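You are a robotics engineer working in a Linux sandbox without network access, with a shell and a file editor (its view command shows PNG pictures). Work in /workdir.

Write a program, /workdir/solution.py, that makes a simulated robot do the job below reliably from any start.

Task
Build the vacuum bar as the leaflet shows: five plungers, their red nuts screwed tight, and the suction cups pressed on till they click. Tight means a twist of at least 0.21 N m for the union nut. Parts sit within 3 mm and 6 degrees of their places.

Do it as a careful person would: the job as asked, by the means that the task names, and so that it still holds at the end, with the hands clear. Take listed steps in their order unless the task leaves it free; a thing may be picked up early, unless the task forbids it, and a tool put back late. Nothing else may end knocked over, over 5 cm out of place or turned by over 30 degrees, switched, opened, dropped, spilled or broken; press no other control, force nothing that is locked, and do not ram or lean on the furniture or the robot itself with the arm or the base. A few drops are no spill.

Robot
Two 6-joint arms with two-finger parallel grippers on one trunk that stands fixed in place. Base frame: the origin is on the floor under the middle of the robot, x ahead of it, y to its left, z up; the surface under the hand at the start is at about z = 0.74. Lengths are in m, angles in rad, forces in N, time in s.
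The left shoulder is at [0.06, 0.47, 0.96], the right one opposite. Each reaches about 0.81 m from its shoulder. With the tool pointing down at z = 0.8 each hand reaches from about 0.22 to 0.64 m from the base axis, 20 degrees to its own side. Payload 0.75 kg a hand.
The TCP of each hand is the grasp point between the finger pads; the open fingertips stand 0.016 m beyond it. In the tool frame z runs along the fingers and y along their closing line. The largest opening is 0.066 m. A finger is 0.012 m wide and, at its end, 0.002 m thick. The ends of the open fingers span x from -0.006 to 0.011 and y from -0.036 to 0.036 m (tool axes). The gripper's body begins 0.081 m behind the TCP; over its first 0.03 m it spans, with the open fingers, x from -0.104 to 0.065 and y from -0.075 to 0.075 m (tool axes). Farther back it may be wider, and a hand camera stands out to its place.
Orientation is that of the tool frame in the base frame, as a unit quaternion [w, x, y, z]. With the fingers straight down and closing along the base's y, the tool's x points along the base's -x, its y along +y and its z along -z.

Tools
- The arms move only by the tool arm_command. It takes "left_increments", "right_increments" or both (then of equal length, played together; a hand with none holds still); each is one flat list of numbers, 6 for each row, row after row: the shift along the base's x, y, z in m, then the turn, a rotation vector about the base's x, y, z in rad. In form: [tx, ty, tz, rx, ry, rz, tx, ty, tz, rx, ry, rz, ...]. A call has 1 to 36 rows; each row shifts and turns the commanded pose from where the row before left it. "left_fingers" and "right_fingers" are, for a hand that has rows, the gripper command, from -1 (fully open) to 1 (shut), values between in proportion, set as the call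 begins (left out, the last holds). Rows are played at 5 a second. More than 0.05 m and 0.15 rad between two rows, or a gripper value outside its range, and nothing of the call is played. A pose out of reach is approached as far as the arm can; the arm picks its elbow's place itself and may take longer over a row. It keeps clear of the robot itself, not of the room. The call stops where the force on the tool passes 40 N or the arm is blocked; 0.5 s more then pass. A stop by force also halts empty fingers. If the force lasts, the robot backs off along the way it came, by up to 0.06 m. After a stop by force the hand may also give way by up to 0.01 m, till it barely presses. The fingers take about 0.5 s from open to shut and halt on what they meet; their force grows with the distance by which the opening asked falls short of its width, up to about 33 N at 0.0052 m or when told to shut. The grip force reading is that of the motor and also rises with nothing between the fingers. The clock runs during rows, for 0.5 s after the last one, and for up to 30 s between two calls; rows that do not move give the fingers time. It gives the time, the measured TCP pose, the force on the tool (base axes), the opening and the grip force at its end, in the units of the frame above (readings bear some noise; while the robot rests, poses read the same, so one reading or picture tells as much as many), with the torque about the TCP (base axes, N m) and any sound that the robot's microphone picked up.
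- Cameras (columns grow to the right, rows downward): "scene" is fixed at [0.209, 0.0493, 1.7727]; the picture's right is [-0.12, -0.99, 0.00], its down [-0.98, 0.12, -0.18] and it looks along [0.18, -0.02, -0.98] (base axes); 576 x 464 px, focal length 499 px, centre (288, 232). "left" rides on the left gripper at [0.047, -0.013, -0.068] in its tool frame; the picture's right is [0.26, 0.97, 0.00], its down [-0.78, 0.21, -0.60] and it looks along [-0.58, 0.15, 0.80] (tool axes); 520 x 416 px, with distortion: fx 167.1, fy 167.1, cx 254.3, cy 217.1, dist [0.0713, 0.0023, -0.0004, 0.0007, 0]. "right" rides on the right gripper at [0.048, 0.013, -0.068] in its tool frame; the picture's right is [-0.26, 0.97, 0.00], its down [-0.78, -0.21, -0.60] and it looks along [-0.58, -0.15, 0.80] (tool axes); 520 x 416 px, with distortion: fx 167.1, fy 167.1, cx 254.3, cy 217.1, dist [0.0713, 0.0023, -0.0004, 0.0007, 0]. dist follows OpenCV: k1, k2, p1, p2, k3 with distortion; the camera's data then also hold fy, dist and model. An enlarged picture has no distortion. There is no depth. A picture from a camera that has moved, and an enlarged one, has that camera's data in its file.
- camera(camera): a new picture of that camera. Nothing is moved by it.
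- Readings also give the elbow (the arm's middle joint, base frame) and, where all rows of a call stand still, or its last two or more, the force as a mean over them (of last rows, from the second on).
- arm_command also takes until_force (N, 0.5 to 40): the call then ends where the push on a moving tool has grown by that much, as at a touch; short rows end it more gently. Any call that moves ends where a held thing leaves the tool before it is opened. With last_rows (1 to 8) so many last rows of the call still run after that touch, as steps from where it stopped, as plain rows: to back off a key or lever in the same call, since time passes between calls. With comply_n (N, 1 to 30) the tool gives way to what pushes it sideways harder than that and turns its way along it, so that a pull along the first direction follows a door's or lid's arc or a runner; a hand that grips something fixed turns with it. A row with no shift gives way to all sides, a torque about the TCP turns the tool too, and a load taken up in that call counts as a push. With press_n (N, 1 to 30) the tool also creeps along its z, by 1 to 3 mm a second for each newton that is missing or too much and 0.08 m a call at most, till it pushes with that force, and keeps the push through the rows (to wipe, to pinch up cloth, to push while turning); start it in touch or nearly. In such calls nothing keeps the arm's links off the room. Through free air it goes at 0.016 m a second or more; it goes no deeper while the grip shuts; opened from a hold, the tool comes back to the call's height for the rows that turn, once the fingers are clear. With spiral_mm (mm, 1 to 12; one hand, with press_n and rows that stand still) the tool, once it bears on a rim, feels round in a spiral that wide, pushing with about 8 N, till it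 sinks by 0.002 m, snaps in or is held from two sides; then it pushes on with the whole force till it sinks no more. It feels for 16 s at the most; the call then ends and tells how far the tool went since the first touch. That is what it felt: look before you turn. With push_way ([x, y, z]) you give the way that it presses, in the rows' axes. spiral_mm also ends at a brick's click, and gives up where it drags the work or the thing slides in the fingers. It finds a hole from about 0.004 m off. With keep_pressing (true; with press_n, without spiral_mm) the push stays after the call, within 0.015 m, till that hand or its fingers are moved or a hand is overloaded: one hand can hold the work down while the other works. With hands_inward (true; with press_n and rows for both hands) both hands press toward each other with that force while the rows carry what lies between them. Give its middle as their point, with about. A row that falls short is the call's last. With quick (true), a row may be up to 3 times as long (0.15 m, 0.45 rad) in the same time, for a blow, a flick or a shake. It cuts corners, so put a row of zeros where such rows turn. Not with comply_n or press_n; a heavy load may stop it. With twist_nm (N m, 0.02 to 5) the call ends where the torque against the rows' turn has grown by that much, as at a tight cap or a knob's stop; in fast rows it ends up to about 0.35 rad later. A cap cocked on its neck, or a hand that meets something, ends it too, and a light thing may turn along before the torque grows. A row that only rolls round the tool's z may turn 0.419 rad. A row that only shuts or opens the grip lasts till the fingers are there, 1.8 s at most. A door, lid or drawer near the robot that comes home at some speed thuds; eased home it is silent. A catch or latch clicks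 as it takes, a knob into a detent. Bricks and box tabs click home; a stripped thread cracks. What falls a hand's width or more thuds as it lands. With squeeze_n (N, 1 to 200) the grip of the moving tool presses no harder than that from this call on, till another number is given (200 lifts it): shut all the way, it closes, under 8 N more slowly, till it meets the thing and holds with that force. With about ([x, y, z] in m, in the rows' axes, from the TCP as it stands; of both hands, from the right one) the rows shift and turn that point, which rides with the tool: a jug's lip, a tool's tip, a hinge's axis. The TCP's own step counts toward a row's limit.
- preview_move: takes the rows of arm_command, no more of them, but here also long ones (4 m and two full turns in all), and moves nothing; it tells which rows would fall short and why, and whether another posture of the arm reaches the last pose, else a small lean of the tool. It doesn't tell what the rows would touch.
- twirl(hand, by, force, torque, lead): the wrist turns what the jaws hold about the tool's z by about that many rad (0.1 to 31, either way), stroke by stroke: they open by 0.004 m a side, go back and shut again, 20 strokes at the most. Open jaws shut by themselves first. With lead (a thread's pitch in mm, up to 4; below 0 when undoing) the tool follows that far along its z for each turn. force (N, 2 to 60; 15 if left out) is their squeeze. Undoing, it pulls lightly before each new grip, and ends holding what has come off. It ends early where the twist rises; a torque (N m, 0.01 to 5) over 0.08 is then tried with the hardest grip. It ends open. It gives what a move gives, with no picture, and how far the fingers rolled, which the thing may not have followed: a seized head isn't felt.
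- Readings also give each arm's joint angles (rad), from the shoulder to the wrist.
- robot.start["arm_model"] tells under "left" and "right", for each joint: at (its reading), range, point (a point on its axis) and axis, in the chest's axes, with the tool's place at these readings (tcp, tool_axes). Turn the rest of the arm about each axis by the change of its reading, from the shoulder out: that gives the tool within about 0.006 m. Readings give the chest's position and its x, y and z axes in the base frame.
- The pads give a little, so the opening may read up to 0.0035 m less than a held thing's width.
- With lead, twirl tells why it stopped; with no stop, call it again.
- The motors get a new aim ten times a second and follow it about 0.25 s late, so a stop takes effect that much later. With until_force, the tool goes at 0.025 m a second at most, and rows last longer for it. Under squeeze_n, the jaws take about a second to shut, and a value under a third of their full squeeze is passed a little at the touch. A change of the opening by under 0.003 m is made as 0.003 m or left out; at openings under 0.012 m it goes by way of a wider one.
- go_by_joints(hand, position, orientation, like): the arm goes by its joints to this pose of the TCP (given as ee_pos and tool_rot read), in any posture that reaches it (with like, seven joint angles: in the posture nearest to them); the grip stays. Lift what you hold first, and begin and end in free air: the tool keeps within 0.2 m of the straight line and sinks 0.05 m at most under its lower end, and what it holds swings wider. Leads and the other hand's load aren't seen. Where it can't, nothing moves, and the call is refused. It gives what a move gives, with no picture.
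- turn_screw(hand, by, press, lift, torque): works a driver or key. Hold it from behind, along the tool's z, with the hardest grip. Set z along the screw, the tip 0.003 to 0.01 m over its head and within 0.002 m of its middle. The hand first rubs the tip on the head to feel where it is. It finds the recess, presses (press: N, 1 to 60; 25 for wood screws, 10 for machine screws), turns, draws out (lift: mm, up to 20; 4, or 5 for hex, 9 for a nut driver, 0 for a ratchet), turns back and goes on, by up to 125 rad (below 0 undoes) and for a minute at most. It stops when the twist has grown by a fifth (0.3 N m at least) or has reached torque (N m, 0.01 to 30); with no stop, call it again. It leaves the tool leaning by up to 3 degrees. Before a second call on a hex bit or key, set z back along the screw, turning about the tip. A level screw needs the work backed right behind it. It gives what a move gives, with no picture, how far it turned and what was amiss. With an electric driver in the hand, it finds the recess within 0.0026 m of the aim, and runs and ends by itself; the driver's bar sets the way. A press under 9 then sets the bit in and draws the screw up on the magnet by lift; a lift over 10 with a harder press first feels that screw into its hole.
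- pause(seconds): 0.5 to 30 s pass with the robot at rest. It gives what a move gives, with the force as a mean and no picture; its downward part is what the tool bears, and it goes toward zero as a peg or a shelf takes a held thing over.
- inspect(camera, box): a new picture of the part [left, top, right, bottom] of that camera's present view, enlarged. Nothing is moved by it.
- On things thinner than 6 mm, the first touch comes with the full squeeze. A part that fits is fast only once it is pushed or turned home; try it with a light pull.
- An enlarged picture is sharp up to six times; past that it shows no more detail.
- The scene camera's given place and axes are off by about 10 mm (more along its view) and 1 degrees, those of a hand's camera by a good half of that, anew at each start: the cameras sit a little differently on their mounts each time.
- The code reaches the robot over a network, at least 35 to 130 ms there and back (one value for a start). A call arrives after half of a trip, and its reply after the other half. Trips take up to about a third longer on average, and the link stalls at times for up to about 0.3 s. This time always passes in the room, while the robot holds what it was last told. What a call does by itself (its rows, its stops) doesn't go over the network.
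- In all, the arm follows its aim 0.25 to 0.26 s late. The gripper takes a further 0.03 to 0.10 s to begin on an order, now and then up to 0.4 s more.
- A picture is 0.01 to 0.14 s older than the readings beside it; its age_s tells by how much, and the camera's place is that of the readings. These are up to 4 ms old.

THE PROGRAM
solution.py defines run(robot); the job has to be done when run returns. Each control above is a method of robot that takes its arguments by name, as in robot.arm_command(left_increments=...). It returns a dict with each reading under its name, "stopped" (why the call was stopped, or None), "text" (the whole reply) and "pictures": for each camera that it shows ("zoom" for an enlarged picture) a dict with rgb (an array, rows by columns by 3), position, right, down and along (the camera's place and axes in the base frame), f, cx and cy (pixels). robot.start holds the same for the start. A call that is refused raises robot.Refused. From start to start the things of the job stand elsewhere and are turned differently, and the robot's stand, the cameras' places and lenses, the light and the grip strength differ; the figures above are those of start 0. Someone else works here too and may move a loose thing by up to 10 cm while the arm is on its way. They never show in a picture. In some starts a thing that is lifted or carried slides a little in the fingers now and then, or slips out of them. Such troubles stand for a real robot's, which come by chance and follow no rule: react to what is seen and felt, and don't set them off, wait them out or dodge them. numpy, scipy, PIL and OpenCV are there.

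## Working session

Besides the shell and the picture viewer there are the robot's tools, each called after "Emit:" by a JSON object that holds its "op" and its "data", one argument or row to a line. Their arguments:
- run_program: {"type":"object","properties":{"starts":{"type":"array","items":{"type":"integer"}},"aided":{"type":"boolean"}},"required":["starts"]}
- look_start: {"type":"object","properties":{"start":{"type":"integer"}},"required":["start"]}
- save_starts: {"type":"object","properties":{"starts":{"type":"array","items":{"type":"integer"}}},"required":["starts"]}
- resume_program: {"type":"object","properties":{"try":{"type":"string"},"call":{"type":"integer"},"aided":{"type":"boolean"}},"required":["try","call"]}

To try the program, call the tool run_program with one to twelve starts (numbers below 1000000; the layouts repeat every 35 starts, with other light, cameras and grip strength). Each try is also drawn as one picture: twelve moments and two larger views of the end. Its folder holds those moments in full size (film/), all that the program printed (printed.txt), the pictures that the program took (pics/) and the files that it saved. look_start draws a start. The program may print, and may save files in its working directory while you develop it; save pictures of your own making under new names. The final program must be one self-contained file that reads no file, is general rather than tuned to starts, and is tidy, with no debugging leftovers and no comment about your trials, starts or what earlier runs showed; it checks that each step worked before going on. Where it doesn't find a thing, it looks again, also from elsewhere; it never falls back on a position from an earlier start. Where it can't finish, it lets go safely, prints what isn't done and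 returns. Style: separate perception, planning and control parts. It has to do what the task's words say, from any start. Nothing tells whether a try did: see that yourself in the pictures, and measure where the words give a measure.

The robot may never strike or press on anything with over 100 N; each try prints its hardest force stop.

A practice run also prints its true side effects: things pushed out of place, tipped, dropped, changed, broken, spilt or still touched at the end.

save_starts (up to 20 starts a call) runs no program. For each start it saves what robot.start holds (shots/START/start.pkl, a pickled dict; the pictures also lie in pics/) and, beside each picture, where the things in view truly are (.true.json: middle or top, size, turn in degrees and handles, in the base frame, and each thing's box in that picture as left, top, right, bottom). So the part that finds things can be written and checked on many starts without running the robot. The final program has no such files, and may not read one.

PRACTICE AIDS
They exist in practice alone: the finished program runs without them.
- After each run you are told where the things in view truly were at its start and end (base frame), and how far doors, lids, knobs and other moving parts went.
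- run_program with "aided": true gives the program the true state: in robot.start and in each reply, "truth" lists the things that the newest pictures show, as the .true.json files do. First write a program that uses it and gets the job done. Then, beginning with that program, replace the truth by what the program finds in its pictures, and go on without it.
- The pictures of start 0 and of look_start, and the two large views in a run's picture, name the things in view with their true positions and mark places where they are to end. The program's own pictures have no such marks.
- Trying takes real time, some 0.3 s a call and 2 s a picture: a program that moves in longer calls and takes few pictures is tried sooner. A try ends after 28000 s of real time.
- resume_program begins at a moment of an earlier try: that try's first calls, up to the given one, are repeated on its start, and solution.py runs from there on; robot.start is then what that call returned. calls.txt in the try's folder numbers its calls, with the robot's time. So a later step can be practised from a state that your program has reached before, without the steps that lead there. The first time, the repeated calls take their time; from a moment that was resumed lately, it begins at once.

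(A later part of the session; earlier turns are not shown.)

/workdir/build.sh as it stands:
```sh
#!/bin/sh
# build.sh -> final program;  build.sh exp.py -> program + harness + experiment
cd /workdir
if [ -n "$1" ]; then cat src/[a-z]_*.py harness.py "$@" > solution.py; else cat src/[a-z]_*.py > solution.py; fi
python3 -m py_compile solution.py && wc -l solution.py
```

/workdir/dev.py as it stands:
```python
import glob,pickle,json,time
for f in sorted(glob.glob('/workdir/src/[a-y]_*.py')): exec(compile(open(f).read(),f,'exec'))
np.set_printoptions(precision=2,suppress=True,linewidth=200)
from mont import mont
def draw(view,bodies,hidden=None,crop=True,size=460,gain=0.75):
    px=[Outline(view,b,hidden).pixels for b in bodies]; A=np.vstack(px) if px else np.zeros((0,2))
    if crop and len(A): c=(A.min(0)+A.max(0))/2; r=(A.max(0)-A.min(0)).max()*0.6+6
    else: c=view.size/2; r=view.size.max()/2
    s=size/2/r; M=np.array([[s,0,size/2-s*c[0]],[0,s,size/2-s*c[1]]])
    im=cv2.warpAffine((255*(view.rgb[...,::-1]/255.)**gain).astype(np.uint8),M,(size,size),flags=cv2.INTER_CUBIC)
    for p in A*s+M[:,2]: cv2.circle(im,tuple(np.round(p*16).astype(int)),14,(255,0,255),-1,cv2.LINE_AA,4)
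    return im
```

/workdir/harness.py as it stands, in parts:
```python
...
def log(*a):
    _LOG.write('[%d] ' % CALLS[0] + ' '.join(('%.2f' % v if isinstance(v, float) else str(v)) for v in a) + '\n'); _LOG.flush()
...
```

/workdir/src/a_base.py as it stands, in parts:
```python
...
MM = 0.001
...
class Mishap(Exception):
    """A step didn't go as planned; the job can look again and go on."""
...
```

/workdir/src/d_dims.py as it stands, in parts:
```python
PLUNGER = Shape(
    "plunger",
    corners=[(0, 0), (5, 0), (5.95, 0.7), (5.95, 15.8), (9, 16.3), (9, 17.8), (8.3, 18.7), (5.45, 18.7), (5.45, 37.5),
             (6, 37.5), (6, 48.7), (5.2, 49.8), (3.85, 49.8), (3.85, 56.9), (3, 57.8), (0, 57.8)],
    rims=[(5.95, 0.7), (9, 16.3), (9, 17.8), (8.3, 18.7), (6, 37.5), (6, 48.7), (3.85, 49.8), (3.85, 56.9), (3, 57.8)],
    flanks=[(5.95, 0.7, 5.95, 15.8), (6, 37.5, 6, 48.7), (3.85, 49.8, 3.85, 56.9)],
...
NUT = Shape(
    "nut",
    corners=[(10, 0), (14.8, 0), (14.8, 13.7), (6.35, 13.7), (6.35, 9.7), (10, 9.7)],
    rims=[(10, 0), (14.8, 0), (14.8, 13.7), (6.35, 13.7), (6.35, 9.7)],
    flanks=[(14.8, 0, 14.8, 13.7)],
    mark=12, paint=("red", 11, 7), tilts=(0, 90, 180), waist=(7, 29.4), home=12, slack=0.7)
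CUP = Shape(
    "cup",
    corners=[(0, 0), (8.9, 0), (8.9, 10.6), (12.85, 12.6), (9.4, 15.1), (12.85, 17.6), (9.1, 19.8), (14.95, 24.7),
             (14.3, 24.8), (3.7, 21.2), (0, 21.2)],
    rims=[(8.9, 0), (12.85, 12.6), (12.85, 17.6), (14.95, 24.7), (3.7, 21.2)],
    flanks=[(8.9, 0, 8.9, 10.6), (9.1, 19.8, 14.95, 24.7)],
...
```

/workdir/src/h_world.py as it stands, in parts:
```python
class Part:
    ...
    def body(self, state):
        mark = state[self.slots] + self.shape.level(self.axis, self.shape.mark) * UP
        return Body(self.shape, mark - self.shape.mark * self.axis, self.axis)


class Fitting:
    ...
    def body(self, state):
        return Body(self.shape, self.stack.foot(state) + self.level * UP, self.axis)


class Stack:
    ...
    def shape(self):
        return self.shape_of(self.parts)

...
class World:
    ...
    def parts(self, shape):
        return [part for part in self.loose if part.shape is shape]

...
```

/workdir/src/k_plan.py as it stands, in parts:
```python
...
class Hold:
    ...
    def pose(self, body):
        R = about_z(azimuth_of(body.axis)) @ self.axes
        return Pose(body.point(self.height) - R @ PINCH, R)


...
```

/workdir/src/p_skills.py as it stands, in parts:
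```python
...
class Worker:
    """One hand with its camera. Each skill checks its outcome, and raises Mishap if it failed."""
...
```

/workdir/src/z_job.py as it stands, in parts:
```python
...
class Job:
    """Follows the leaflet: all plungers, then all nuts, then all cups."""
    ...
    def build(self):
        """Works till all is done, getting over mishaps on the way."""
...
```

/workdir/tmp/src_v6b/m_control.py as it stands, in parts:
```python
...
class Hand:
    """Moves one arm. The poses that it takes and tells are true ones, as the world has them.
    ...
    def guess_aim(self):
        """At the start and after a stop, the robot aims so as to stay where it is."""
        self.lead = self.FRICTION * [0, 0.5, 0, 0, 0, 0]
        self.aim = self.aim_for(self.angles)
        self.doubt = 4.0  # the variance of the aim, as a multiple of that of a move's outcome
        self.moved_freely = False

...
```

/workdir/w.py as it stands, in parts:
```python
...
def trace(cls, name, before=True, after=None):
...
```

```bash
cd /workdir && cat src/h_world.py src/i_eye.py
```

```text
class Part:
    """A loose part. Its slots in the world's state hold the x and y of its mark, and the table's height."""

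    def __init__(self, shape, slots, axis):
        self.shape, self.slots, self.axis = shape, slots, axis
        self.snags = []  # bodies for whatever the fingers have met on their way to it

    def body(self, state):
        mark = state[self.slots] + self.shape.level(self.axis, self.shape.mark) * UP
        return Body(self.shape, mark - self.shape.mark * self.axis, self.axis)


class Fitting:
    """A part on a socket, its foot at some level above the bar."""

    def __init__(self, shape, stack, level):
        self.shape, self.stack, self.level, self.slots = shape, stack, level, stack.slots
        self.axis = UP
        self.turned = 0.0  # how far it has been screwed down
        self.fast = False  # whether it is known to be home for good
        self.straightenings = 0

    @property
    def tilt(self):
        return angle_between(self.axis, UP)

    def body(self, state):
        return Body(self.shape, self.stack.foot(state) + self.level * UP, self.axis)


class Stack:
    """A socket with all that is on it. Its slots hold the bar's x, y and yaw, and the table's height."""

    def __init__(self, slots, number):
        self.slots, self.number, self.parts = slots, number, []

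    @staticmethod
    def shape_of(parts):
        return SOCKET.carrying(tuple((part.shape, round(part.level, 4)) for part in parts)) if parts else SOCKET

    @property
    def shape(self):
        return self.shape_of(self.parts)

    @property
    def wanted(self):
        """The kind of part that goes on next, or None."""
        return (*ORDER, None)[len(self.parts)]

    def foot(self, state):
        x, y, yaw, table = state[self.slots]
        return [x, y, table + BAR_TOP] + (self.number - 2) * SOCKET_PITCH * heading(yaw)

    def body(self, state):
        return Body(self.shape, self.foot(state))

    def bearing(self, shape, level=None):
        """A part as it would sit on this socket: at a level, or else home."""
        return Fitting(shape, self, shape.home if level is None else level)


class World:
    """A Kalman filter over the errors of the arms and cameras and the places of the things.

    Each arm has a bias in its joints (offset, sag under load and scale), a camera that sits a
    little off its mount, and the rounding of its readings, which is drawn anew with each move.
    """
    OFFSET, BIAS, MOUNT, ROUNDING = slice(0, 6), slice(0, 18), slice(18, 24), slice(24, 30)
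    GATE = 20  # squared deviations beyond which a sighting is not of the thing expected

    def __init__(self, arms):
        self.arms = arms
        self.state, self.cover = np.zeros(0), np.zeros((0, 0))
        spread = np.r_[np.array([1.5, 1, 1.2, 3.2, 2.5, 3.5]) * DEG, np.array([0, 1, 3, 15, 15, 0]) * 1e-3,
                       np.array([10, 8, 8, 25, 18, 5]) * 1e-3, [7 * MM] * 3, [0.5 * DEG] * 3, [0.6e-3] * 6]
        self.slots = {name: self.extend(np.zeros(30), spread) for name in arms}
        self.table = self.extend([TABLE_Z], [1 * MM])[0]
        self.bar = self.extend([0.5, 0, np.pi / 2], [1, 1, 1])
        self.bar_known = self.bar_sure = False
        self.loose = []
        self.stacks = [Stack(np.r_[self.bar, self.table], number) for number in range(5)]
        self.floor_views = []  # (arm's name, joint angles, opening, mask of the bare table) of each wide picture

    def extend(self, values, spread):
        slots = len(self.state) + np.arange(len(values))
        self.state, self.cover = np.r_[self.state, values], np.pad(self.cover, (0, len(values)))
        self.reset(slots, values, spread)
        return slots

    def reset(self, slots, values, spread):
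        """Forgets all that was known of some quantities, and starts them afresh."""
        self.state[slots] = values
        self.cover[slots, :] = self.cover[:, slots] = 0
        self.loosen(slots, spread)

    def loosen(self, slots, spread):
        self.cover[slots, slots] += np.square(spread)

    def add_part(self, body, spread):
        slots = self.extend(body.mark[:2], [spread, spread])
        self.loose.append(Part(body.shape, np.r_[slots, self.table], body.shape.settled(body.axis)))
        return self.loose[-1]

    def parts(self, shape):
        return [part for part in self.loose if part.shape is shape]

    def missing(self, shape):
        """How many parts of a kind are neither fitted nor known to lie anywhere."""
        fitted = sum(fitting.shape is shape for stack in self.stacks for fitting in stack.parts)
        return max(len(self.stacks) - fitted - len(self.parts(shape)), 0)

    def unsettle(self, thing, spread):
        """Allows for a thing having been moved."""
        self.loosen(thing.slots[:3], [spread, spread, spread / 0.2 * (thing not in self.loose)])

    @property
    def table_z(self):
        return self.state[self.table]

    def body(self, thing):
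        return thing.body(self.state)

    def things(self):
        """All round things: the loose parts and the stacks."""
        return self.loose + self.stacks * self.bar_known

    def bodies(self, without=()):
        return [self.body(thing) for thing in self.things() if thing not in without]

    def bar_frame(self):
        x, y, yaw = self.state[self.bar]
        return Pose([x, y, self.table_z], about_z(yaw))

    def note_move(self, name, travel):
        self.reset(self.slots[name][self.ROUNDING], 0, np.full(6, 0.6e-3))
        self.loosen(self.slots[name][self.OFFSET], np.array([5, 5, 5, 12, 10, 6]) * 1e-4 * np.sqrt(np.abs(travel)))

    def offsets(self, name):
        return self.state[self.slots[name][self.OFFSET]]

    def bias(self, name, angles):
        """How far the joints truly stand from their motors."""
        return np.sum(self.state[self.slots[name][self.BIAS]].reshape(3, 6) * self.arms[name].influences(angles), 0)

    def tilt_spread(self, name, angles):
        """By how much a hand may lean otherwise than it is thought to."""
        arm, own = self.arms[name], self.slots[name][self.BIAS]
        slopes = np.vstack(arm.influences(angles)[..., None] * arm.chain(angles)[2][:, :2])
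        return float(np.sqrt(np.trace(slopes.T @ self.cover[np.ix_(own, own)] @ slopes)))

    def rounding(self, name):
        return self.state[self.slots[name][self.ROUNDING]]

    def true_angles(self, name, angles):
        return angles + self.bias(name, angles) + self.rounding(name)

    def mount(self, name):
        return self.arms[name].mount.nudged(self.state[self.slots[name][self.MOUNT]])

    def tool(self, name, angles):
        return self.arms[name].pose(self.true_angles(name, angles))

    def camera(self, name, angles):
        return self.tool(name, angles) @ self.mount(name)

    def predict(self, name, angles, things):
        """Where a camera should see the marks of some things, and how that depends on the state.

        A sighting is (x / z, y / z, log z) in the camera's frame.
        """
        arm, own = self.arms[name], self.slots[name]
        tool, points, axes = arm.chain(self.true_angles(name, angles))
        camera, influences = tool @ self.mount(name), arm.influences(angles)
        sightings, slopes = [], []
        for thing in things:
            mark = self.body(thing).mark
            x, y, z = seen = camera.into(mark)
            z = max(z, 0.01)
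            moves = np.zeros((len(self.state), 3))
            by_joint = np.cross(mark - points, axes) @ camera.R
            by_bias = np.vstack(influences[..., None] * by_joint)
            moves[own] = np.r_[by_bias, -np.eye(3), np.cross(seen, np.eye(3)), by_joint]
            for slot in thing.slots:
                nudged = self.state.copy()
                nudged[slot] += 1e-5
                moves[slot] = (thing.body(nudged).mark - mark) @ camera.R / 1e-5
            sightings.append([x / z, y / z, np.log(z)])
            slopes.append(np.array([[1, 0, -x / z], [0, 1, -y / z], [0, 0, 1]]) @ moves.T / z)
        return np.ravel(sightings), np.vstack(slopes)

    def match(self, name, angles, things, fits):
        """The largest set of (thing, fit) pairs that agree with the estimate and with each other."""
        if not things or not fits:
            return []
        sightings, slopes = self.predict(name, angles, things)
        slopes = slopes[np.arange(len(slopes)) % 3 < 2]
        seen = np.array([fit.sighting[:2] for fit in fits])
        noise = 4 * np.mean([fit.spread[0] for fit in fits]) ** 2 * np.eye(2)
        alike = np.array([[thing.shape.name == fit.body.shape.name for fit in fits] for thing in things])

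        def surprises(expected, cover):
            own = np.einsum("iaib->iab", cover.reshape(len(things), 2, -1, 2)) + noise
            gaps = seen - expected[:, None]
            return np.where(alike, np.einsum("ija,iab,ijb->ij", gaps, np.linalg.inv(own), gaps), np.inf)

        def grow(i, j, expected, cover):
            pairs, cost, table = [], 0, surprises(expected, cover)
            while table[i, j] < self.GATE:
                pairs, cost, rows = pairs + [(i, j)], cost + table[i, j] - self.GATE, slice(2 * i, 2 * i + 2)
                gain = cover[:, rows] @ np.linalg.inv(cover[rows, rows] + noise)
                expected = expected + (gain @ (seen[j] - expected[i])).reshape(-1, 2)
                cover = cover - gain @ cover[rows]
                table = surprises(expected, cover)
                for taken_thing, taken_fit in pairs:
                    table[taken_thing] = table[:, taken_fit] = np.inf
                i, j = np.unravel_index(table.argmin(), table.shape)
            return cost, pairs

        start = sightings.reshape(-1, 3)[:, :2], slopes @ self.cover @ slopes.T
        _, best = min([grow(i, j, *start) for i, j in np.argwhere(surprises(*start) < self.GATE)], default=(0, []))
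        return [(things[i], fits[j]) for i, j in best]

    def update(self, name, angles, pairs):
        """Takes in the (thing, fit) pairs of one picture."""
        if not pairs:
            return
        things, fits = zip(*pairs)
        seen = np.concatenate([fit.sighting for fit in fits])
        noise = np.diag(np.concatenate([fit.spread for fit in fits]) ** 2)
        before = self.state
        for _ in range(3):
            expected, slopes = self.predict(name, angles, things)
            gain = np.linalg.solve(slopes @ self.cover @ slopes.T + noise, slopes @ self.cover).T
            self.state = before + gain @ (seen - expected + slopes @ (self.state - before))
        self.shrink(gain, slopes, noise)

    def take_mount(self, name, change, information):
        """Takes in a measurement of a camera's place on its hand."""
        slots = self.slots[name][self.MOUNT]
        slopes, noise = np.eye(len(self.state))[slots], np.linalg.inv(information)
        gain = np.linalg.solve(slopes @ self.cover @ slopes.T + noise, slopes @ self.cover).T
        self.state = self.state + gain @ (change - self.state[slots])
        self.shrink(gain, slopes, noise)

    def shrink(self, gain, slopes, noise):
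        keep = np.eye(len(self.state)) - gain @ slopes
        self.cover = keep @ self.cover @ keep.T + gain @ noise @ gain.T


class Eye:
    """Looks through one hand's camera, and tells the world what it sees."""
    FAINT, GOOD = 0.3, 0.38  # scores of fits: enough to show that a known thing is there, and to measure it
    CLEAR, SURE = 0.45, 0.55  # enough for a new thing, and to look no further
    REACH = 10 * MM  # how far from its expected place a thing is sought in a close look

    def __init__(self, robot, world, hand):
        self.robot, self.world, self.hand = robot, world, hand
        self.lens = hand.arm.wide_view
        self.gains = white_balance(self.lens)
        self.calibrated = False

    def wide(self):
        return View(self.robot.camera(camera=self.hand.name)["pictures"][self.hand.name], self.gains)

    def zoom(self, points, margin):
        """An enlarged picture of some points (camera's frame) and a margin round them."""
        points = np.asarray(points)
        pixels = self.lens.project(np.vstack([points + margin * way for way in (X, Y, -X, -Y)]))
        low, high, size = pixels.min(0), pixels.max(0), self.lens.size
        half = size / 2 * np.clip(np.max((high - low) / size), 1 / 6, 0.7)
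        middle = np.clip((low + high) / 2, half, size - half)
        box = [int(round(value)) for value in np.r_[middle - half, middle + half]]
        return View(self.robot.inspect(camera=self.hand.name, box=box)["pictures"]["zoom"], self.gains)

    def zoom_on(self, bodies, margin):
        ends = [body.point(height) for body in bodies for height in (0, body.shape.height)]
        return self.zoom(ends, max(body.shape.radius for body in bodies) + margin)

    def expected(self, thing):
        """The body of a thing, in the camera's frame."""
        return self.world.body(thing).seen_from(self.hand.camera)

    def in_hand(self):
        """What the fingers hold, in the camera's frame."""
        return [self.hand.held.seen_from(self.world.mount(self.hand.name))] if self.hand.held else []

    def screen(self, bodies=(), bar=True):
        """A test for the points behind the fingers, the bar or some bodies (all in the camera's frame)."""
        tests = [finger_shadow(self.world.mount(self.hand.name), self.hand.gap)] + [body.hides for body in bodies]
        if bar and self.world.bar_known:
            tests.append(bar_shadow(self.hand.camera.inverse() @ self.world.bar_frame()))
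        return lambda points: np.any([test(points) for test in tests], axis=0)

    def screen_for(self, thing, more=()):
        """A test for the points of a thing that anything else hides."""
        camera, sight = self.hand.camera, unit(self.expected(thing).mark)
        others = [body.seen_from(camera) for body in self.world.bodies([thing])]
        near = [body for body in others if length(cross(sight, body.mark)) < 0.06]
        return self.screen(near + self.in_hand() + list(more), bar=isinstance(thing, Part))

    def believable(self, fit, share=0.5, score=GOOD):
        return fit is not None and fit.score > score and fit.share > share

    def clearest(self, fits, share=0.5):
        """The best of some fits, or None if even that isn't clear."""
        fits = [fit for fit in fits if self.believable(fit, share, self.CLEAR)]
        return max(fits, key=lambda fit: fit.score, default=None)

    def match(self, things, fits):
        return self.world.match(self.hand.name, self.hand.angles, things, fits)

    def tell(self, pairs):
        self.world.update(self.hand.name, self.hand.angles, pairs)

    def calibrate(self):
        """Measures the camera's place on the hand by the fingers, at two openings."""
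        shots, nominal = [], self.hand.arm.mount
        for gap in (20 * MM, MAX_GAP):
            self.hand.grip(gap, rest=3)
            tips = nominal.into(np.vstack([finger_corners(self.hand.gap, side, back=20) for side in (-1, 1)]))
            shots += [(self.wide(), self.hand.gap), (self.zoom(tips, 14 * MM), self.hand.gap)]
        score, change, information = max((fit_mount(shots, nominal, np.r_[0, 0, depth, 0, 0, 0])
                                          for depth in (-12 * MM, 0, 12 * MM)), key=lambda fit: fit[0])
        if score > 0.5:
            self.world.take_mount(self.hand.name, change, information / 4)
            self.calibrated = True

    @property
    def doubt(self):
        """By how much the camera may lean otherwise than it is thought to."""
        return self.world.tilt_spread(self.hand.name, self.hand.angles)

    def locate_far(self, view, guesses, reach, hidden, lean_spread=0.0):
        """Locates a body whose distance is only as sure as the camera's lean."""
        doubt = self.doubt
        depth_spread = np.hypot(3 * MM, doubt * length(guesses[0].mark))
        return locate(view, guesses, reach, depth_spread, np.hypot(lean_spread, doubt), hidden)

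    def swung(self, body, degrees):
        """A body (camera's frame), turned about the upright by each of some angles."""
        return [body.moved(body.mark, rot(turn * DEG * self.hand.camera.R[2]) @ body.axis) for turn in degrees]

    def sharpen(self, view, fit, hidden):
        """Tries the rough fit of a lying body in finer steps of its direction."""
        return fit and locate(view, self.swung(fit.body, range(-9, 10, 3)), 3 * MM, 4 * MM, 4 * DEG, hidden)

    def scan(self):
        """Measures the known things in a wide view, and takes a closer look at any new ones."""
        world, view = self.world, self.wide()
        self.sight_bar(view)
        camera, hidden, colours = self.hand.camera, self.screen(self.in_hand()), view.colours
        leads = find_leads(view, camera, world.table_z)
        fits = [self.locate_far(view, resting(shape, camera, camera.into(point), world.table_z, [UP]), 4 * MM, hidden)
                for shape, point in leads if shape is not PLUNGER]
        upright = [part for part in world.loose if world.body(part).upright]
        self.tell(self.match(upright, [fit for fit in fits if self.clearest([fit], 0.8)]))
        bare = cv2.erode(np.uint8(colours.table | colours.red | colours.blue), disc(2)) > 0
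        world.floor_views.append((self.hand.name, self.hand.angles, self.hand.gap, bare))
        world.loose = [part for part in world.loose if not self.gone(part, view)]
        for shape, point in leads:
            in_the_way = length((point - self.hand.pose.p)[:2]) < 0.13
            if (world.missing(shape) or in_the_way) and not self.explained(shape, camera.into(point)):
                self.examine(shape, camera.into(point))

    def fit_stacks(self, place):
        """Looks for the stacks of a bar at some (x, y, yaw, table's level). Returns the fits, and how many failed."""
        world, hidden = self.world, self.screen(self.in_hand(), bar=False)
        state = world.state.copy()
        state[world.stacks[0].slots] = place
        guesses = [stack.body(state).seen_from(self.hand.camera) for stack in world.stacks]
        guesses = [guess for guess in guesses if Outline(self.lens, guess, hidden).share > 0.8]
        if len(guesses) < 2:
            return [], 1
        view = self.zoom_on(guesses, 14 * MM)
        fits = [self.locate_far(view, [guess], 14 * MM, hidden) for guess in guesses]
        fits = [fit for fit in fits if self.believable(fit, 0.7)]
        return fits, len(guesses) - len(fits)

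    def sight_bar(self, view):
        """Measures the bar by its stacks: where it should be, or else where its colours show in a wide view."""
        world = self.world
        place = world.state[world.stacks[0].slots]
        fits, failed = self.fit_stacks(place) if world.bar_known else ([], 1)
        if failed:
            steps = min(round(self.doubt / DEG), 4)
            rough = find_bar(view, self.hand.camera, world.table_z + np.arange(-steps, steps + 1) * 10 * MM)
            if rough is not None and length((rough - place) * [1, 1, 0.14, 1]) > 10 * MM:
                fits, place = max((fits, place), (self.fit_stacks(rough)[0], rough), key=lambda pair: len(pair[0]))
        if len(fits) > 1:
            if not world.bar_known or len(self.match(world.stacks, fits)) < max(2, len(fits) - 1):
                world.reset(world.bar, place[:3], [0.02, 0.02, 0.1])
            world.bar_known = world.bar_sure = True
            self.tell(self.match(world.stacks, fits))

    def gone(self, part, view):
        """Whether the bare table shows where a part should be."""
        body = self.world.body(part)
        points = np.vstack([body.point(height) + 5 * MM * circle(6) for height in (5 * MM, body.shape.spot)])
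        near = length(self.expected(part).mark) < 0.4
        return near and share_in(view, self.hand.camera, view.colours.table, points) == 1

    def explained(self, shape, point):
        """Whether a spot of colour (camera's frame) belongs to a known thing."""
        parts = self.world.loose + [part for stack in self.world.stacks for part in stack.parts]
        bodies = [self.expected(part) for part in parts if part.shape is shape] + self.in_hand()
        return any(length(cross(unit(point), body.point(body.shape.spot))) < 0.018 for body in bodies)

    def examine(self, shape, point):
        """Enlarges a spot of colour (camera's frame), and adopts the part if it is one, however it lies."""
        camera, table_z = self.hand.camera, self.world.table_z
        margin, reach = (55 * MM, 4 * MM) if shape is PLUNGER else (32 * MM, 8 * MM)
        view, hidden = self.zoom([point], margin), self.screen()

        def best(axes, lean):
            guesses = [guess for guess in resting(shape, camera, point, table_z, axes)
                       if Outline(view, guess, hidden).share > (0.55 if shape is PLUNGER else 0.35)]
            return self.locate_far(view, guesses, reach, hidden, lean) if guesses else None

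        rough = best(shape.sides(36), 3 * DEG)
        fits = [best(shape.ends, 0.0), rough, self.sharpen(view, rough, hidden)]
        if shape is PLUNGER and rough and not self.clearest(fits):
            dips = np.outer(np.arange(-45, 46, 10) * DEG, unit(cross(point, rough.body.axis)))
            propped = best([camera.R @ rot(dip) @ rough.body.axis for dip in dips], 4 * DEG)
            fits.append(self.sharpen(view, propped, hidden))
        if self.clearest(fits):
            self.adopt(self.clearest(fits))

    def adopt(self, fit):
        """Enters a part that lies on the table into the world."""
        shape, camera = fit.body.shape, self.hand.camera
        seen = fit.body.placed_by(camera)
        axis = shape.settled(seen.axis)
        mark = on_level(camera, fit.body.mark, self.world.table_z + shape.level(axis, shape.mark))
        self.tell([(self.world.add_part(seen.moved(mark, axis), 0.05), fit)])

    def shows(self, thing):
        """Whether enough of a thing should be in view for measuring it."""
        return Outline(self.lens, self.expected(thing), self.screen_for(thing)).share > 0.35

    def take(self, thing, fit):
        """Takes in a close fit. It has to be a clear one to show that a thing has moved."""
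        if not self.believable(fit, 0.15):
            return self.believable(fit, 0.4, self.FAINT) and bool(self.match([thing], [fit]))
        if not self.match([thing], [fit]):
            if fit.score * fit.share < 0.3:
                return False
            self.world.unsettle(thing, 10 * MM)
        self.tell([(thing, fit)])
        return True

    def sight(self, thing, view=None):
        """Measures a known thing closely. False if it isn't seen where it should be."""
        guess, hidden = self.expected(thing), self.screen_for(thing)
        view = view or self.zoom_on([guess], self.REACH)
        if not self.world.body(thing).lying:
            return self.take(thing, locate(view, [guess], self.REACH, 4 * MM, hidden=hidden))
        rough = locate(view, self.swung(guess, range(-20, 21, 10)), self.REACH, 4 * MM, 4 * DEG, hidden)
        fit = self.sharpen(view, rough, hidden)
        if self.believable(fit, 0.15):
            thing.axis = thing.shape.settled(self.hand.camera.R @ fit.body.axis)
        return self.take(thing, fit)

    def sight_held(self, view=None, blockers=()):
        """Measures how the held part sits in the fingers. False if it isn't seen there."""
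        mount, held = self.world.mount(self.hand.name), self.hand.held
        view = view or self.zoom_on(self.in_hand(), 8 * MM)
        hidden = self.screen([self.expected(thing) for thing in blockers], bar=False)
        forms = [held.squashed(share * Y) for share in (np.arange(4) * 0.055 if held.shape is CUP else [0])]
        fits = []
        for turns, reach, step in (([-6, 0, 6], 3 * MM, 1), (range(-88, 89, 8), 9 * MM, 2)):
            swings = [Pose(np.zeros(3), np.eye(3)).turned(turn * DEG * Y, PINCH) for turn in turns]
            guesses = [form.placed_by(mount.inverse() @ swing) for swing in swings for form in forms[::step]]
            fits.append(locate(view, guesses, reach, reach / 2, 3 * DEG, hidden))
            fit = self.clearest(fits, 0.25)
            if fit and fit.score > self.SURE:
                break
        if not fit and self.believable(fits[0], 0.5, self.FAINT):
            fit = fits[0]
        if fit:
            self.hand.held = fit.body.placed_by(mount)
        return fit is not None

    def sight_both(self, stack):
        """Measures the held part and a stack in one picture. False unless the stack is seen."""
        view = self.zoom_on(self.in_hand() + [self.expected(stack)], 4 * MM)
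        self.sight_held(view, [stack])
        return self.sight(stack, view)

    def sight_top(self, stack, highest):
        """Measures the level of the nut or cup that tops a stack. False if it isn't seen there."""
        top, camera = stack.parts[-1], self.hand.camera
        shape, up = top.shape, camera.R[2]
        if shape is CUP:
            poses = [(shape.home + MM, axis) for axis in (UP, *(UP + 0.11 * circle(6)))]
        else:
            poses = [(level, UP) for level in np.arange(shape.home, highest + 6 * MM, 6 * MM)]
        guesses = [Body(shape, self.world.body(stack).point(level), axis).seen_from(camera) for level, axis in poses]
        view = self.zoom_on([self.expected(stack), guesses[-1]], self.REACH)
        fit = locate(view, guesses, self.REACH, 4 * MM, 4 * DEG * (shape is CUP), self.screen_for(stack))
        if not self.believable(fit, 0.25):
            return False
        foot = fit.body.foot
        top.level = camera.out(foot)[2] - self.world.body(stack).foot[2]
        top.axis = camera.R @ fit.body.axis
        below = locate(view, [Body(stack.shape_of(stack.parts[:-1]), foot - top.level * up, up)], 4 * MM, 2 * MM,
                       hidden=self.screen_for(stack, [fit.body]))
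        if self.believable(below, 0.25):
            outward = foot - (foot @ up) * up
            top.level = (foot * (below.body.foot @ outward) / (foot @ outward) - below.body.foot) @ up
        top.level = max(top.level, shape.home - MM)
        return self.take(top, fit)
```

```bash
cd /workdir && cat w.py x_fall.py x_drop.py harness.py tmp/smoke.py t_plan.py lg an_end.py
```

```text
# ---------------- logging wrapper ----------------
def _fmt(v):
    if isinstance(v, Part): return 'Part(%s)' % v.shape.name
    if isinstance(v, Fitting): return 'Fit(%s,%d,%.1f)' % (v.shape.name, v.stack.number, v.level * 1000)
    if isinstance(v, Stack): return 'Stack(%d,%d)' % (v.number, len(v.parts))
    if isinstance(v, Body): return 'Body(%s,%s,%s)' % (v.shape.name, v.foot * 1000, (v.axis / DEG).round(1))
    if isinstance(v, Shape): return v.name
    if isinstance(v, Pose): return 'Pose(%s)' % (v.p * 1000)
    if isinstance(v, (float, np.floating)): return '%.4g' % v
    if isinstance(v, (tuple, list)): return '(' + ','.join(_fmt(x) for x in v[:6]) + ')'
    if isinstance(v, np.ndarray): return 'arr%s' % (v.shape,) if v.size > 6 else str(v.round(3).tolist())
    if callable(v) or isinstance(v, (View, Fit)): return '.'
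    return str(v)
DEPTH = [0]
def trace(cls, name, before=True, after=None):
    f = getattr(cls, name)
    @functools.wraps(f)
    def g(self, *a, **k):
        who = getattr(self, 'name', None) or getattr(getattr(self, 'hand', None), 'name', ' ')
        head = ' ' * DEPTH[0] + who[0] + '.' + name + _fmt(a)
        if before: log(head); DEPTH[0] += 1
        try: r = f(self, *a, **k)
        finally:
            if before: DEPTH[0] -= 1
        if not before or r is not None or after: log(head if not before else ' ' * DEPTH[0] + name, '->', _fmt(r), after(self, r, *a) if after else '')
        return r
    setattr(cls, name, g)
for _n in [n for n in vars(Worker) if n[0] != '_' and callable(getattr(Worker, n)) and n not in ('view_pose', 'holding', 'level', 'travel', 'rise', 'confirm', 'check_held', 'check_grip', 'tight', 'fitting_pose', 'sink', 'turn', 'check_top', 'sight_top', 'seize', 'release', 'park', 'look_from', 'cup_on_tip', 'turn_upright')]: trace(Worker, _n)
for _n in ('next_move', 'early_move', 'strokes', 'regrasp'): trace(Planner, _n, False)
trace(Job, 'recover', False)
trace(Worker, 'cup_on_tip', False, lambda s, r, st, *a: 'aside %s' % ((s.hand.pose.out(s.hand.held.foot) - s.world.body(st).foot) * 1000))
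def _held(s, r, *a):
    h = s.hand.held
    return 'pinch %s axis %s sq %.2f tilt %s' % ((h.point(h.shape.grip_height) - PINCH) * 1000, np.array([lean_of(h), h.axis[1]]) / DEG, length(h.squash), (s.hand.pose.R @ h.axis)[:2] / DEG) + ' ' + SCORE[0] if h else ''
def _world(s, r, *a):
    w = s.world
    return '%s bar %s %s off %s tz %.1f' % (''.join(p.shape.name[0] for p in w.loose), w.state[w.bar] * [1000, 1000, 1 / DEG], w.bar_sure, w.offsets(s.hand.name) / DEG, w.table_z * 1000)
trace(Eye, 'sight_held', False, _held)
trace(Eye, 'scan', False, _world)
trace(Eye, 'calibrate', False, lambda s, r: s.world.state[s.world.slots[s.hand.name][18:21]] * 1000)
trace(Eye, 'adopt', False, lambda s, r, *a: _fmt(s.world.body(s.world.loose[-1])) + ' %.2f' % a[0].score)
trace(Eye, 'sight_top', False, lambda s, r, st, *a: '%s tilt %.1f %s bar %s' % (_fmt(st.parts[-1]), st.parts[-1].tilt / DEG, ' '.join(SCORE[2::-1]), s.world.state[s.world.bar] * [1000, 1000, 1 / DEG]))
_believable = Eye.believable
SCORE = ['']
def believable(self, fit, *a):
    SCORE[:] = ['%.2f/%.2f' % (fit.score, fit.share) if fit else 'nofit'] + SCORE[:2]
    return _believable(self, fit, *a)
Eye.believable = believable
_sight = Eye.sight
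def sight(self, thing, *a, **k):
    b = self.world.body(thing).foot - self.hand.pose.out(PINCH)
    r = _sight(self, thing, *a, **k)
    log(' ' * DEPTH[0] + 'sight', _fmt(thing), r, SCORE[0], 'rel', (self.world.body(thing).foot - self.hand.pose.out(PINCH)) * 1000, 'chg', (self.world.body(thing).foot - self.hand.pose.out(PINCH) - b) * 1000)
    return r
Eye.sight = sight
_play = Hand.play
GOAL = [None]
def play(self, path, *a, **k):
    GOAL[0] = self.arm.pose(path[-1])
    return _play(self, path, *a, **k)
Hand.play = play
_command = Hand.command
def command(self, rows, gap=None, **o):
    _command(self, rows, gap, **o); r = self.reply; P = self.pose
    e = '' if GOAL[0] is None else 'e %s' % ((P.out(PINCH) - GOAL[0].out(PINCH)) @ about_z(self.angles[0]) * 1000); GOAL[0] = None
    log(' ' * DEPTH[0] + '.', self.name[0], 't%.0f n%d' % (r['t'], len(rows)), 'p', P.out(PINCH) * 1000, e, 'az %.0f' % (azimuth_of(P.R[:, 1]) / DEG), 'F', self.reading('contact_force'), 'T %.2f gap %.1f' % (self.twist, self.gap * 1000), r['stopped'] or '', r.get('heard') or '', 'REACH' if 'out of reach' in r['text'] else '', ' '.join('%s=%s' % kv for kv in o.items()))
Hand.command = command
_step = Job.step
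def step(self):
    if not self.survey: checkpoint(self, 't %.0f %s' % (max(w.hand.reply['t'] for w in self.workers.values()), [len(s.parts) for s in self.world.stacks]))
    return _step(self)
Job.step = step
_print = print
SAID = []
def print(*a):
    log('PRINT', *a); SAID.append(' '.join(map(str, a)))
    if SAID[-1].startswith('Going') and SAID.count(SAID[-1]) > 5: raise RuntimeError('stuck')
    if not SAID[-1].startswith('Going'): _print(*a)
_run = run
RESUME = None
def _go(robot):
    if RESUME:
        job = restore(RESUME, robot)
        Job.__new__ = lambda cls, *a: job
        Job.__init__ = lambda self, *a: None
    _run(robot)
    log('END'); _print(len(SAID), 'mishaps')
run = guarded(_go)
# ---------------- experiment (practice only): where do parts end that fall in the lift? ----------------
_send = Hand.send
FALL = {'armed': False}
def send(self, rows, **o):
    rows = np.round(rows, 4)
    if FALL['armed'] and self.held is not None and np.sum(rows[:, 2]) > 0.07:
        FALL['armed'] = False; h = FALL['rng'].uniform(0.05, 0.10); z = np.cumsum(rows[:, 2]); k = int(np.argmin(np.abs(z - h))) + 1
        _send(self, rows[:k]); log('DROPPING', self.held.shape.name, self.pose.p * 1000)
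        _send(self, rows[k:], gap=self.gap + 8 * MM); _send(self, np.zeros((3, 6)), gap=0)
        raise Mishap('test drop')
    return _send(self, rows, **o)
Hand.send = send
def _fall(robot):
    FALL['rng'] = np.random.default_rng(int(abs(robot.start['left_ee_pos'][0]) * 1e4 + abs(robot.start['right_ee_pos'][1]) * 1e7))
    job = Job(robot); world, planner = job.world, job.planner
    while job.survey: _step(job)
    job.search(lambda: world.bar_sure and not any(world.missing(s) for s in ORDER))
    todo = world.parts(PLUNGER) + world.parts(NUT)[:3] + world.parts(CUP)[:3]
    for part in todo:
        if part not in world.loose: continue
        foot = world.body(part).foot
        try:
            tab = planner.table(*planner.task(part)); h, l = np.unravel_index(tab.argmin(), tab.shape)
            if np.isinf(tab.min()): log('SKIP'); continue
            worker = job.use(HANDS[h]); FALL['armed'] = True
            log('ORIGIN', part.shape.name, foot * 1000, world.body(part).upright)
            worker.pick(part, planner.LEANS[l])
        except (Mishap, robot.Refused) as m: log('MISHAP', m)
        FALL['armed'] = False
        try:
            job.recover(); worker.eye.scan(); job.look_at(foot); log('LOOKED', part.shape.name, world.missing(part.shape))
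        except (Mishap, robot.Refused) as m: log('MISHAP2', m)
    for name in HANDS:
        for view in Job.VIEWS[1:]: job.use(name).look_from(job.workers[name].view_pose(*view))
    job.finish(); robot.camera(camera='scene'); checkpoint(job, 'end'); log('END')
run = guarded(_fall)
# ---------------- recovery test (practice only): lets go of some carried parts ----------------
_send = Hand.send
DROP = {}
def send(self, rows, **o):
    if not DROP:
        DROP['rng'] = rng = np.random.default_rng(int(abs(self.robot.start['left_ee_pos'][0]) * 1e4 + abs(self.robot.start['right_ee_pos'][1]) * 1e7))
        DROP['left'] = {s: sorted(rng.integers(0, 9, 1 + (rng.random() < 0.3)).tolist()) for s in ORDER}; DROP['seen'] = dict.fromkeys(ORDER, 0)
        log('DROPS', {s.name: v for s, v in DROP['left'].items()})
    rows = np.round(rows, 4)
    if self.held is not None and self.gap > 5 * MM and np.abs(np.sum(rows[:, :3], 0)).max() > 0.07:
        shape = self.held.shape; DROP['seen'][shape] += 1
        if DROP['left'][shape] and DROP['seen'][shape] > DROP['left'][shape][0]:
            DROP['left'][shape].pop(0)
            k = int(DROP['rng'].integers(1, len(rows) + 1))
            _send(self, rows[:k]); log('DROPPING', shape.name, self.pose.p * 1000)
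            _send(self, np.zeros((2, 6)), gap=self.gap + 8 * MM); _send(self, np.zeros((4, 6)), gap=0)
            raise Mishap('the held thing left the tool (test, %s)' % shape.name)
    return _send(self, rows, **o)
Hand.send = send
# ---------------- development harness ----------------
import pickle, time, traceback, os, sys
np.set_printoptions(precision=1, suppress=True, linewidth=220, formatter={'float': lambda v: '%.1f' % v})
_LOG = open('out.txt', 'w')
CALLS = [0]
def log(*a):
    _LOG.write('[%d] ' % CALLS[0] + ' '.join(('%.2f' % v if isinstance(v, float) else str(v)) for v in a) + '\n'); _LOG.flush()
class Spy:
    def __init__(s, robot):
        s.robot = robot; s.start = robot.start; s.Refused = robot.Refused; s.f = open('log.pkl', 'wb'); s.truth = robot.start.get('truth')
        pickle.dump(('start', {}, robot.start), s.f)
    def __getattr__(s, name):
        if name.startswith('__'): raise AttributeError(name)
        def call(**kw):
            r = getattr(s.robot, name)(**kw); CALLS[0] += 1
            q = dict(r); q['pictures'] = {c: {k: v for k, v in p.items() if k != 'rgb'} for c, p in r.get('pictures', {}).items()}
            pickle.dump((name, kw, q), s.f); s.f.flush()
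            if r.get('truth'): s.truth = r['truth']
            return r
        return call
def overlay(view, bodies, hidden=None, size=300, text=''):
    px = [Outline(view, b, hidden).pixels for b in bodies]; A = np.vstack(px)
    if not len(A): return
    c = (A.min(0) + A.max(0)) / 2; r = (A.max(0) - A.min(0)).max() * 0.65 + 8
    s = size / 2 / r; M = np.array([[-s, 0, size / 2 + s * c[0]], [0, -s, size / 2 + s * c[1]]])
    im = cv2.warpAffine((255 * (view.rgb[..., ::-1] / 255.) ** 0.75).astype(np.uint8), M, (size, size), flags=cv2.INTER_CUBIC)
    for p in -A * s + M[:, 2]: cv2.circle(im, tuple(np.round(p * 16).astype(int)), 10, (255, 0, 255), -1, cv2.LINE_AA, 4)
    cv2.putText(im, text, (2, 12), 0, 0.42, (0, 255, 255), 1, cv2.LINE_AA)
    return im
_locate = locate
_N = [0]
def locate(view, guesses, reach, depth_spread, lean_spread=0.0, hidden=None, **kw):
    fit = _locate(view, guesses, reach, depth_spread, lean_spread, hidden, **kw)
    if fit is not None and view.f > 200:
        _N[0] += 1
        im = overlay(view, [fit.body], hidden, text='%d %s %.2f %.2f' % (CALLS[0], fit.body.shape.name, fit.score, fit.share))
        if im is not None: cv2.imwrite('fit_%04d_%04d.jpg' % (CALLS[0], _N[0]), im)
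    return fit
def show(hand, tag='', goal=None):
    r = hand.reply; P = hand.pose
    e = '' if goal is None else 'miss %s %s' % (P.step_to(goal)[:3] * 1000, P.step_to(goal)[3:] / DEG)
    log(tag, hand.name[0], 'p', P.p * 1000, e, 'F', hand.reading('contact_force'), 'Tz %.2f' % (hand.reading('wrist_torque') @ P.R[:, 2]), 'gap %.1f' % (hand.gap * 1000), 'gf', r[hand.name + '_finger_force'], r['stopped'] or '', *[k + '=' + str(v) for k, v in r.items() if not k.startswith(('left_', 'right_', 'chest', 'pictures', 'text', 'stopped', 'truth', 'left joints', 'right joints', 'arm_model'))])
class _Keep(pickle.Pickler):
    def persistent_id(s, o):
        if isinstance(o, Spy): return 'robot'
        if isinstance(o, Shape): return o.name
        if isinstance(o, type) and o.__name__ == 'Refused': return 'Refused'
    def reducer_override(s, o):
        if isinstance(o, type) and globals().get(o.__name__) is o and o.__module__ == __name__: return (eval, ('__import__("builtins").SOL[%r]' % o.__name__,))
        return NotImplemented
def checkpoint(obj, tag):
    with open('state_%d.pkl' % CALLS[0], 'wb') as f: _Keep(f).dump((CALLS[0], obj))
    log('CHECKPOINT', tag)
def restore(path, robot):
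    import builtins; builtins.SOL = globals()
    u = pickle.Unpickler(open(path, 'rb'))
    class U(pickle.Unpickler):
        def persistent_load(s, k): return robot if k == 'robot' else robot.Refused if k == 'Refused' else {x.name: x for x in (PLUNGER, NUT, CUP, SOCKET)}[k]
    CALLS[0], obj = U(open(path, 'rb')).load()
    return obj
def guarded(f):
    def run(robot):
        try: f(Spy(robot))
        except Exception: log('CRASH', traceback.format_exc()); print('crash')
    return run
from rep import *
from snap import *
import traceback, functools
G=source('src'); DEG=G['DEG']
run='017_start1'; F=Fake(run); S=pickle.load(open(f'tmp/snap_{run}.pkl','rb'))
class Mock(Serve):
    class Refused(Exception): pass
    heard=''
    def arm_command(s,**k): return dict(s.last, stopped=None, text='', heard=s.heard)
    def camera(s,**k): return {'pictures':s.start['pictures']}
def attempt(name,f):
    try: print(name, f())
    except G['Mishap'] as e: print(name,'Mishap',e)
    except Exception: traceback.print_exc()
def fresh(d):
    R=Mock(F); job,k,args=revive(G,R,d); R.i=d['pic']; R.last={**F.start,**d['reply']}; return R,job,k,args
d=[d for d in S if d['kind']=='sight' and d['held'] and d['held'][0]=='cup'][2]
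for heard in ('','snap'):
    R,job,k,(st,*_)=fresh(d); R.heard=heard
    closing=G['azimuth_of'](k.hand.pose.R[:,1]); goal=functools.partial(k.fitting_pose,st,closing); fit=st.bearing(G['CUP'])
    attempt('lower',lambda:k.lower_cup(fit,goal)); attempt('press',lambda:k.press_cup(st))
    attempt('upright',lambda:k.turn_upright(k.hand.held.placed_by(k.hand.pose),1))
d=[d for d in S if d['kind']=='sight_top' and d['pic']==689][0]
R,job,k,(st,*_)=fresh(d); cup=st.parts[-1]
attempt('straighten',lambda:k.straighten(cup)); attempt('top',lambda:(k.sight_top(st),cup.fast,cup.tilt))
R.last[k.name+'_finger_gap']=0.028
attempt('refit',lambda:k.refit(cup,job.planner.regrasp(cup)[1]))
attempt('stroke',lambda:k.stroke(st.parts[1],1.0,True)); st.parts[1].turned=18.3;attempt('stroke',lambda:k.stroke(st.parts[1],1.0,False))
attempt('look_at',lambda:job.look_at(np.array([.5,.1,.74])))
attempt('ground',lambda:np.unique(job.planner.ground)[:4])
attempt('finish',job.finish); attempt('outcome',job.outcome)
exec(open('/workdir/dev.py').read())
import sys
names = {'spring plunger': PLUNGER, 'union nut': NUT, 'suction cup': CUP}
def make(n):
    start = pickle.load(open(f'shots/{n}/start.pkl','rb'))
    world = World({name: Arm(start, name) for name in HANDS})
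    things = json.load(open(f'shots/{n}/pics/000_scene.true.json'))['things']
    for t in things:
        if t['name']=='vacuum bar':
            world.reset(world.bar, [t['centre'][0], t['centre'][1], (t['yaw']%180)*DEG], [.001]*3); world.bar_known=True
        elif t['name'] in names:
            s=names[t['name']]
            if t['tilt']>45:
                axis,level=s.on_side(t['yaw']*DEG); b=Body(s,np.r_[t['centre'][:2],.74+level]-axis*s.height/2*[1,1,0],axis)
            else: b=Body(s,np.r_[t['centre'][:2],.74])
            world.add_part(b,.001)
    return world
def ground(cls, world):
    along, beyond, _ = np.moveaxis(world.bar_frame().into(cls.grid(0)) * [1, -1, 1], -1, 0)
    g=cls.grid(0)
    heights=np.where((g[...,0]<.22)|(g[...,0]>.8)|(np.abs(g[...,1])>.6),cls.FLAT_THINGS,cls.BARE*1.)
    heights[(np.abs(np.abs(along) - 151 * MM) < 16 * MM) & (np.abs(beyond) < 46 * MM)] = cls.FLAT_THINGS
    heights[(np.abs(along) < 185 * MM) & (np.abs(beyond) < 21 * MM)] = BAR_TOP
    return heights.astype(np.float32)
Obstacles.ground=classmethod(ground)
if __name__=='__main__':
  for n in map(int,sys.argv[1:]):
    world=make(n); planner=Planner(world); out=[]; t0=time.process_time(); tmax=0
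    try:
      for count,shape in enumerate((PLUNGER,NUT,CUP),1):
        for k in range(14):
            stacks=[s for s in world.stacks if s.wanted is shape]
            if not stacks: break
            t=time.process_time()
            name,lean,part,target=not any(s.parts for s in world.stacks) and planner.early_move() or planner.next_move(shape,stacks); tmax=max(tmax,time.process_time()-t)
            c0=planner.closing(name,part,lean)
            world.loose.remove(part)
            if isinstance(target,Fitting):
                c1=planner.closing(name,target,lean)
                target.stack.parts.append(target); s=f"{name[0]}{lean/DEG:.0f}>{target.stack.number}"
                if shape is NUT:
                    nm,g,cl=planner.strokes(target); s+=f'[{nm[0]}{lean_of(g)/DEG:.0f}:{(cl[0]-cl[-1])/DEG:.0f}]'
            else:
                world.add_part(target,.001); s=f'{name[0]}{lean/DEG:.0f}>T{"L" if target.lying else ""}{target.shape.name[0]}'
            out.append(s)
        out.append('|')
    except Mishap as e: out.append('MISHAP '+str(e))
    print(n,world.state[world.bar]*[1,1,1/DEG],' '.join(out),'cpu %.1f max %.1f'%(time.process_time()-t0,tmax),flush=True)
#!/bin/sh
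# lg run from to [width]
awk -F'[][]' -v a=$2 -v b=$3 '$2>=a && $2<=b' /workdir/runs/$1/out.txt | sed 's/  */ /g' | cut -c1-${4:-150}
# true end state of cups (last seen tilt, z), nuts past angle
from rep import *
for run in sys.argv[1:]:
    L,_=logof(run); last={}; bars=[]
    for i,(n,k,r) in enumerate(L):
        if not r.get('pictures'): continue
        for t in r.get('truth') or []:
            if t['name']=='vacuum bar': bar=t; bars.append((i,t['centre'],t['yaw']))
        for t in r.get('truth') or []:
            if t['name'] in('suction cup','union nut','spring plunger') and t['centre'][2]>.8:
                a=np.radians(bar['yaw']%180); u=np.array([np.cos(a),np.sin(a)]); d=np.subtract(t['centre'],bar['centre'])[:2]; n=round(d@u/.07)
                if np.linalg.norm(d-n*.07*u)<.01: last[t['name'],n]=t
    print(run[4:],*[n[:3]+' '+','.join('%d/%d'%(last[n,k]['tilt'],round(last[n,k]['centre'][2]*1000)%100) if (n,k) in last else '--' for k in range(-2,3)) for n in ('suction cup','union nut','spring plunger')],'bar %.0f'%(1000*np.linalg.norm(np.subtract(bars[-1][1],bars[0][1]))))
```

```bash
cd /workdir && rm -rf tmp/src_v7 && cp -r src tmp/src_v7 && sed -i 's/axis,level=s.on_side(t\[.yaw.\]\*DEG); b=Body(s,np.r_\[t\[.centre.\]\[:2\],.74+level\]-axis\*s.height\/2\*\[1,1,0\],axis)/axis=leaning(s.tilts[1],t["yaw"]*DEG); b=Body(s,np.r_[t["centre"][:2],.74+s.level(axis,s.height\/2)]-axis*s.height\/2,axis)/' t_plan.py && sed -i 's/name,lean,part,target=not any/name,lean,part,target=planner.rescue(shape) or not any/' t_plan.py && (time ./py t_plan.py 0 1 2 3 4 5 6 7 8 9) 2>&1 | cut -c1-260 & cd /workdir && (time ./py tmp/smoke.py) 2>&1 | tail -30; wait
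```

```text
lower False
press False
upright None
lower False
press True
upright None
straighten None
top (True, False, 0.10631776391984869)
refit None
stroke False
stroke False
look_at None
ground [-1.  -0.5  0.   0. ]
finish None
outcome Not done: 0 plungers aren't in, 0 nuts aren't tight, 2 cups aren't on straight.

real	0m9.426s
user	0m9.240s
sys	0m0.166s
0 [ 0.44  0.01 93.  ] l15>2 r5>0 l0>3 l0>4 l25>1 | r15>2[l20:160] r5>1[r0:335] l10>4[l0:330] l0>3[l0:330] r-5>0[r0:330] | r15>2 r5>1 r0>0 r30>3 l25>4 | cpu 27.4 max 3.1
1 [ 0.44 -0.07 90.  ] l15>3 l0>4 l25>2 r15>0 r15>1 | r10>3[r15:140] r0>1[r0:330] r0>0[r0:330] r0>2[r0:330] l10>4[l0:330] | r15>3 r0>0 r0>1 r0>2 l25>4 | cpu 27.9 max 3.2
2 [ 0.52 -0.08 96.  ] l25>3 l10>4 r25>2 r10>1 r5>0 | r20>3[r20:70] r10>2[r20:150] l10>4[l20:145] r5>1[r0:330] r0>0[r0:330] | r20>3 l20>4 r10>2 r-5>1 r-5>0 | cpu 27.3 max 3.0
3 [  0.55   0.15 104.  ] l-95>TLp l-50>0 l95>TLp l-50>1 l10>2 l0>4 l0>3 | l35>0[r45:55] l20>1[l20:85] l10>2[l0:330] l0>3[l0:335] l0>4[l0:335] | r40>0 l30>1 l20>2 r0>Tc l0>4 l10>3 | cpu 36.4 max 3.5
4 [ 0.49 -0.02 90.  ] l10>3 l25>2 r5>1 l0>4 r0>0 | l10>3[l20:150] r0>0[r0:330] l0>4[l0:330] r20>1[r0:330] l40>2[r20:115] | r15>2 r30>3 r5>1 r0>Tc l0>4 r0>0 | cpu 31.4 max 4.2
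5 [ 0.5   0.08 89.  ] l25>1 l0>4 l0>3 l20>2 r30>0 | r10>0[r15:145] l5>4[l0:330] l0>3[l0:330] l25>2[l0:330] r40>1[l20:90] | r25>1 r10>0 r5>Tc l10>2 l0>3 r0>Tc l0>4 | cpu 29.6 max 2.7
6 [ 0.43  0.08 92.  ] l0>3 l5>4 l0>2 l20>1 l25>0 | l10>1[l10:160] l0>3[l0:330] l0>2[l0:330] r10>0[r0:335] l-5>4[l0:330] | r15>1 r0>0 r25>2 r0>Tc l0>3 r0>Tc l0>4 | cpu 29.8 max 2.7
7 [ 0.42  0.12 95.  ] l15>0 l5>1 l0>4 l0>3 l0>2 | r5>0[r0:330] l5>1[l0:330] l0>4[l0:330] l0>2[l0:330] l0>3[l0:330] | r5>0 r20>1 r0>Tc l0>4 r35>2 l15>3 | cpu 29.5 max 3.1
8 [ 0.48  0.02 91.  ] l15>2 l30>1 l5>3 r15>0 l0>4 | r20>2[l25:125] r10>1[r15:150] l5>3[l0:335] r0>0[r0:330] l0>4[l0:330] | r15>1 r0>0 l5>4 l20>3 r30>2 | cpu 30.1 max 3.3
9 [  0.53   0.1  103.  ] r25>0 l25>1 l10>2 l0>3 l0>4 | r25>0[r40:100] l25>1[l30:55] l10>2[l15:150] l0>3[l0:330] l-5>4[l0:335] | r25>0 r35>1 l20>2 l0>3 r0>Tc l0>4 | cpu 31.3 max 3.4

real	5m2.042s
user	4m46.240s
sys	0m14.840s
```

```bash
cd /workdir && cat > x_rec.py <<'EOF'
# ---------------- recovery test (practice only): lets go of parts in the lift ----------------
_send = Hand.send
FALL = {'armed': False, 'left': {PLUNGER: 4, NUT: 0, CUP: 0}, 'origins': [], 'until': 1}
def send(self, rows, **o):
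    rows = np.round(rows, 4)
    if 'rng' not in FALL:
        FALL['rng'] = np.random.default_rng(int(abs(self.robot.start['left_ee_pos'][0]) * 1e4 + abs(self.robot.start['right_ee_pos'][1]) * 1e7))
    if FALL['armed'] and self.held is not None and np.sum(rows[:, 2]) > 0.07:
        FALL['armed'] = False; FALL['left'][self.held.shape] -= 1
        h = FALL['rng'].uniform(0.05, 0.10); z = np.cumsum(rows[:, 2]); k = int(np.argmin(np.abs(z - h))) + 1
        _send(self, rows[:k]); log('DROPPING', self.held.shape.name, self.pose.p * 1000)
        _send(self, rows[k:] if k < len(rows) else np.zeros((2, 6)), gap=self.gap + 8 * MM); _send(self, np.zeros((3, 6)), gap=0)
        self.guess_aim()
        raise Mishap('test drop %s %d' % (self.held.shape.name, FALL['left'][self.held.shape]))
    return _send(self, rows, **o)
Hand.send = send
_pick = Worker.pick
def pick(self, part, lean):
    FALL['armed'] = FALL['left'][part.shape] > 0 and self.world.body(part).upright and lean is not None
    try: return _pick(self, part, lean)
    finally: FALL['armed'] = False
Worker.pick = pick
trace(Planner, 'rescue', False)
_step2 = Job.step
def step(self):
    if all(len(s.parts) >= FALL['until'] and s.parts[-1].fast for s in self.world.stacks): log('PHASE DONE'); return False
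    return _step2(self)
Job.step = step
EOF
./build.sh w.py x_rec.py
df -h /workdir | tail -1; du -sh runs
```

```text
2607 solution.py
/dev/vda        252G   18G   64G  22% /
16G	runs
```

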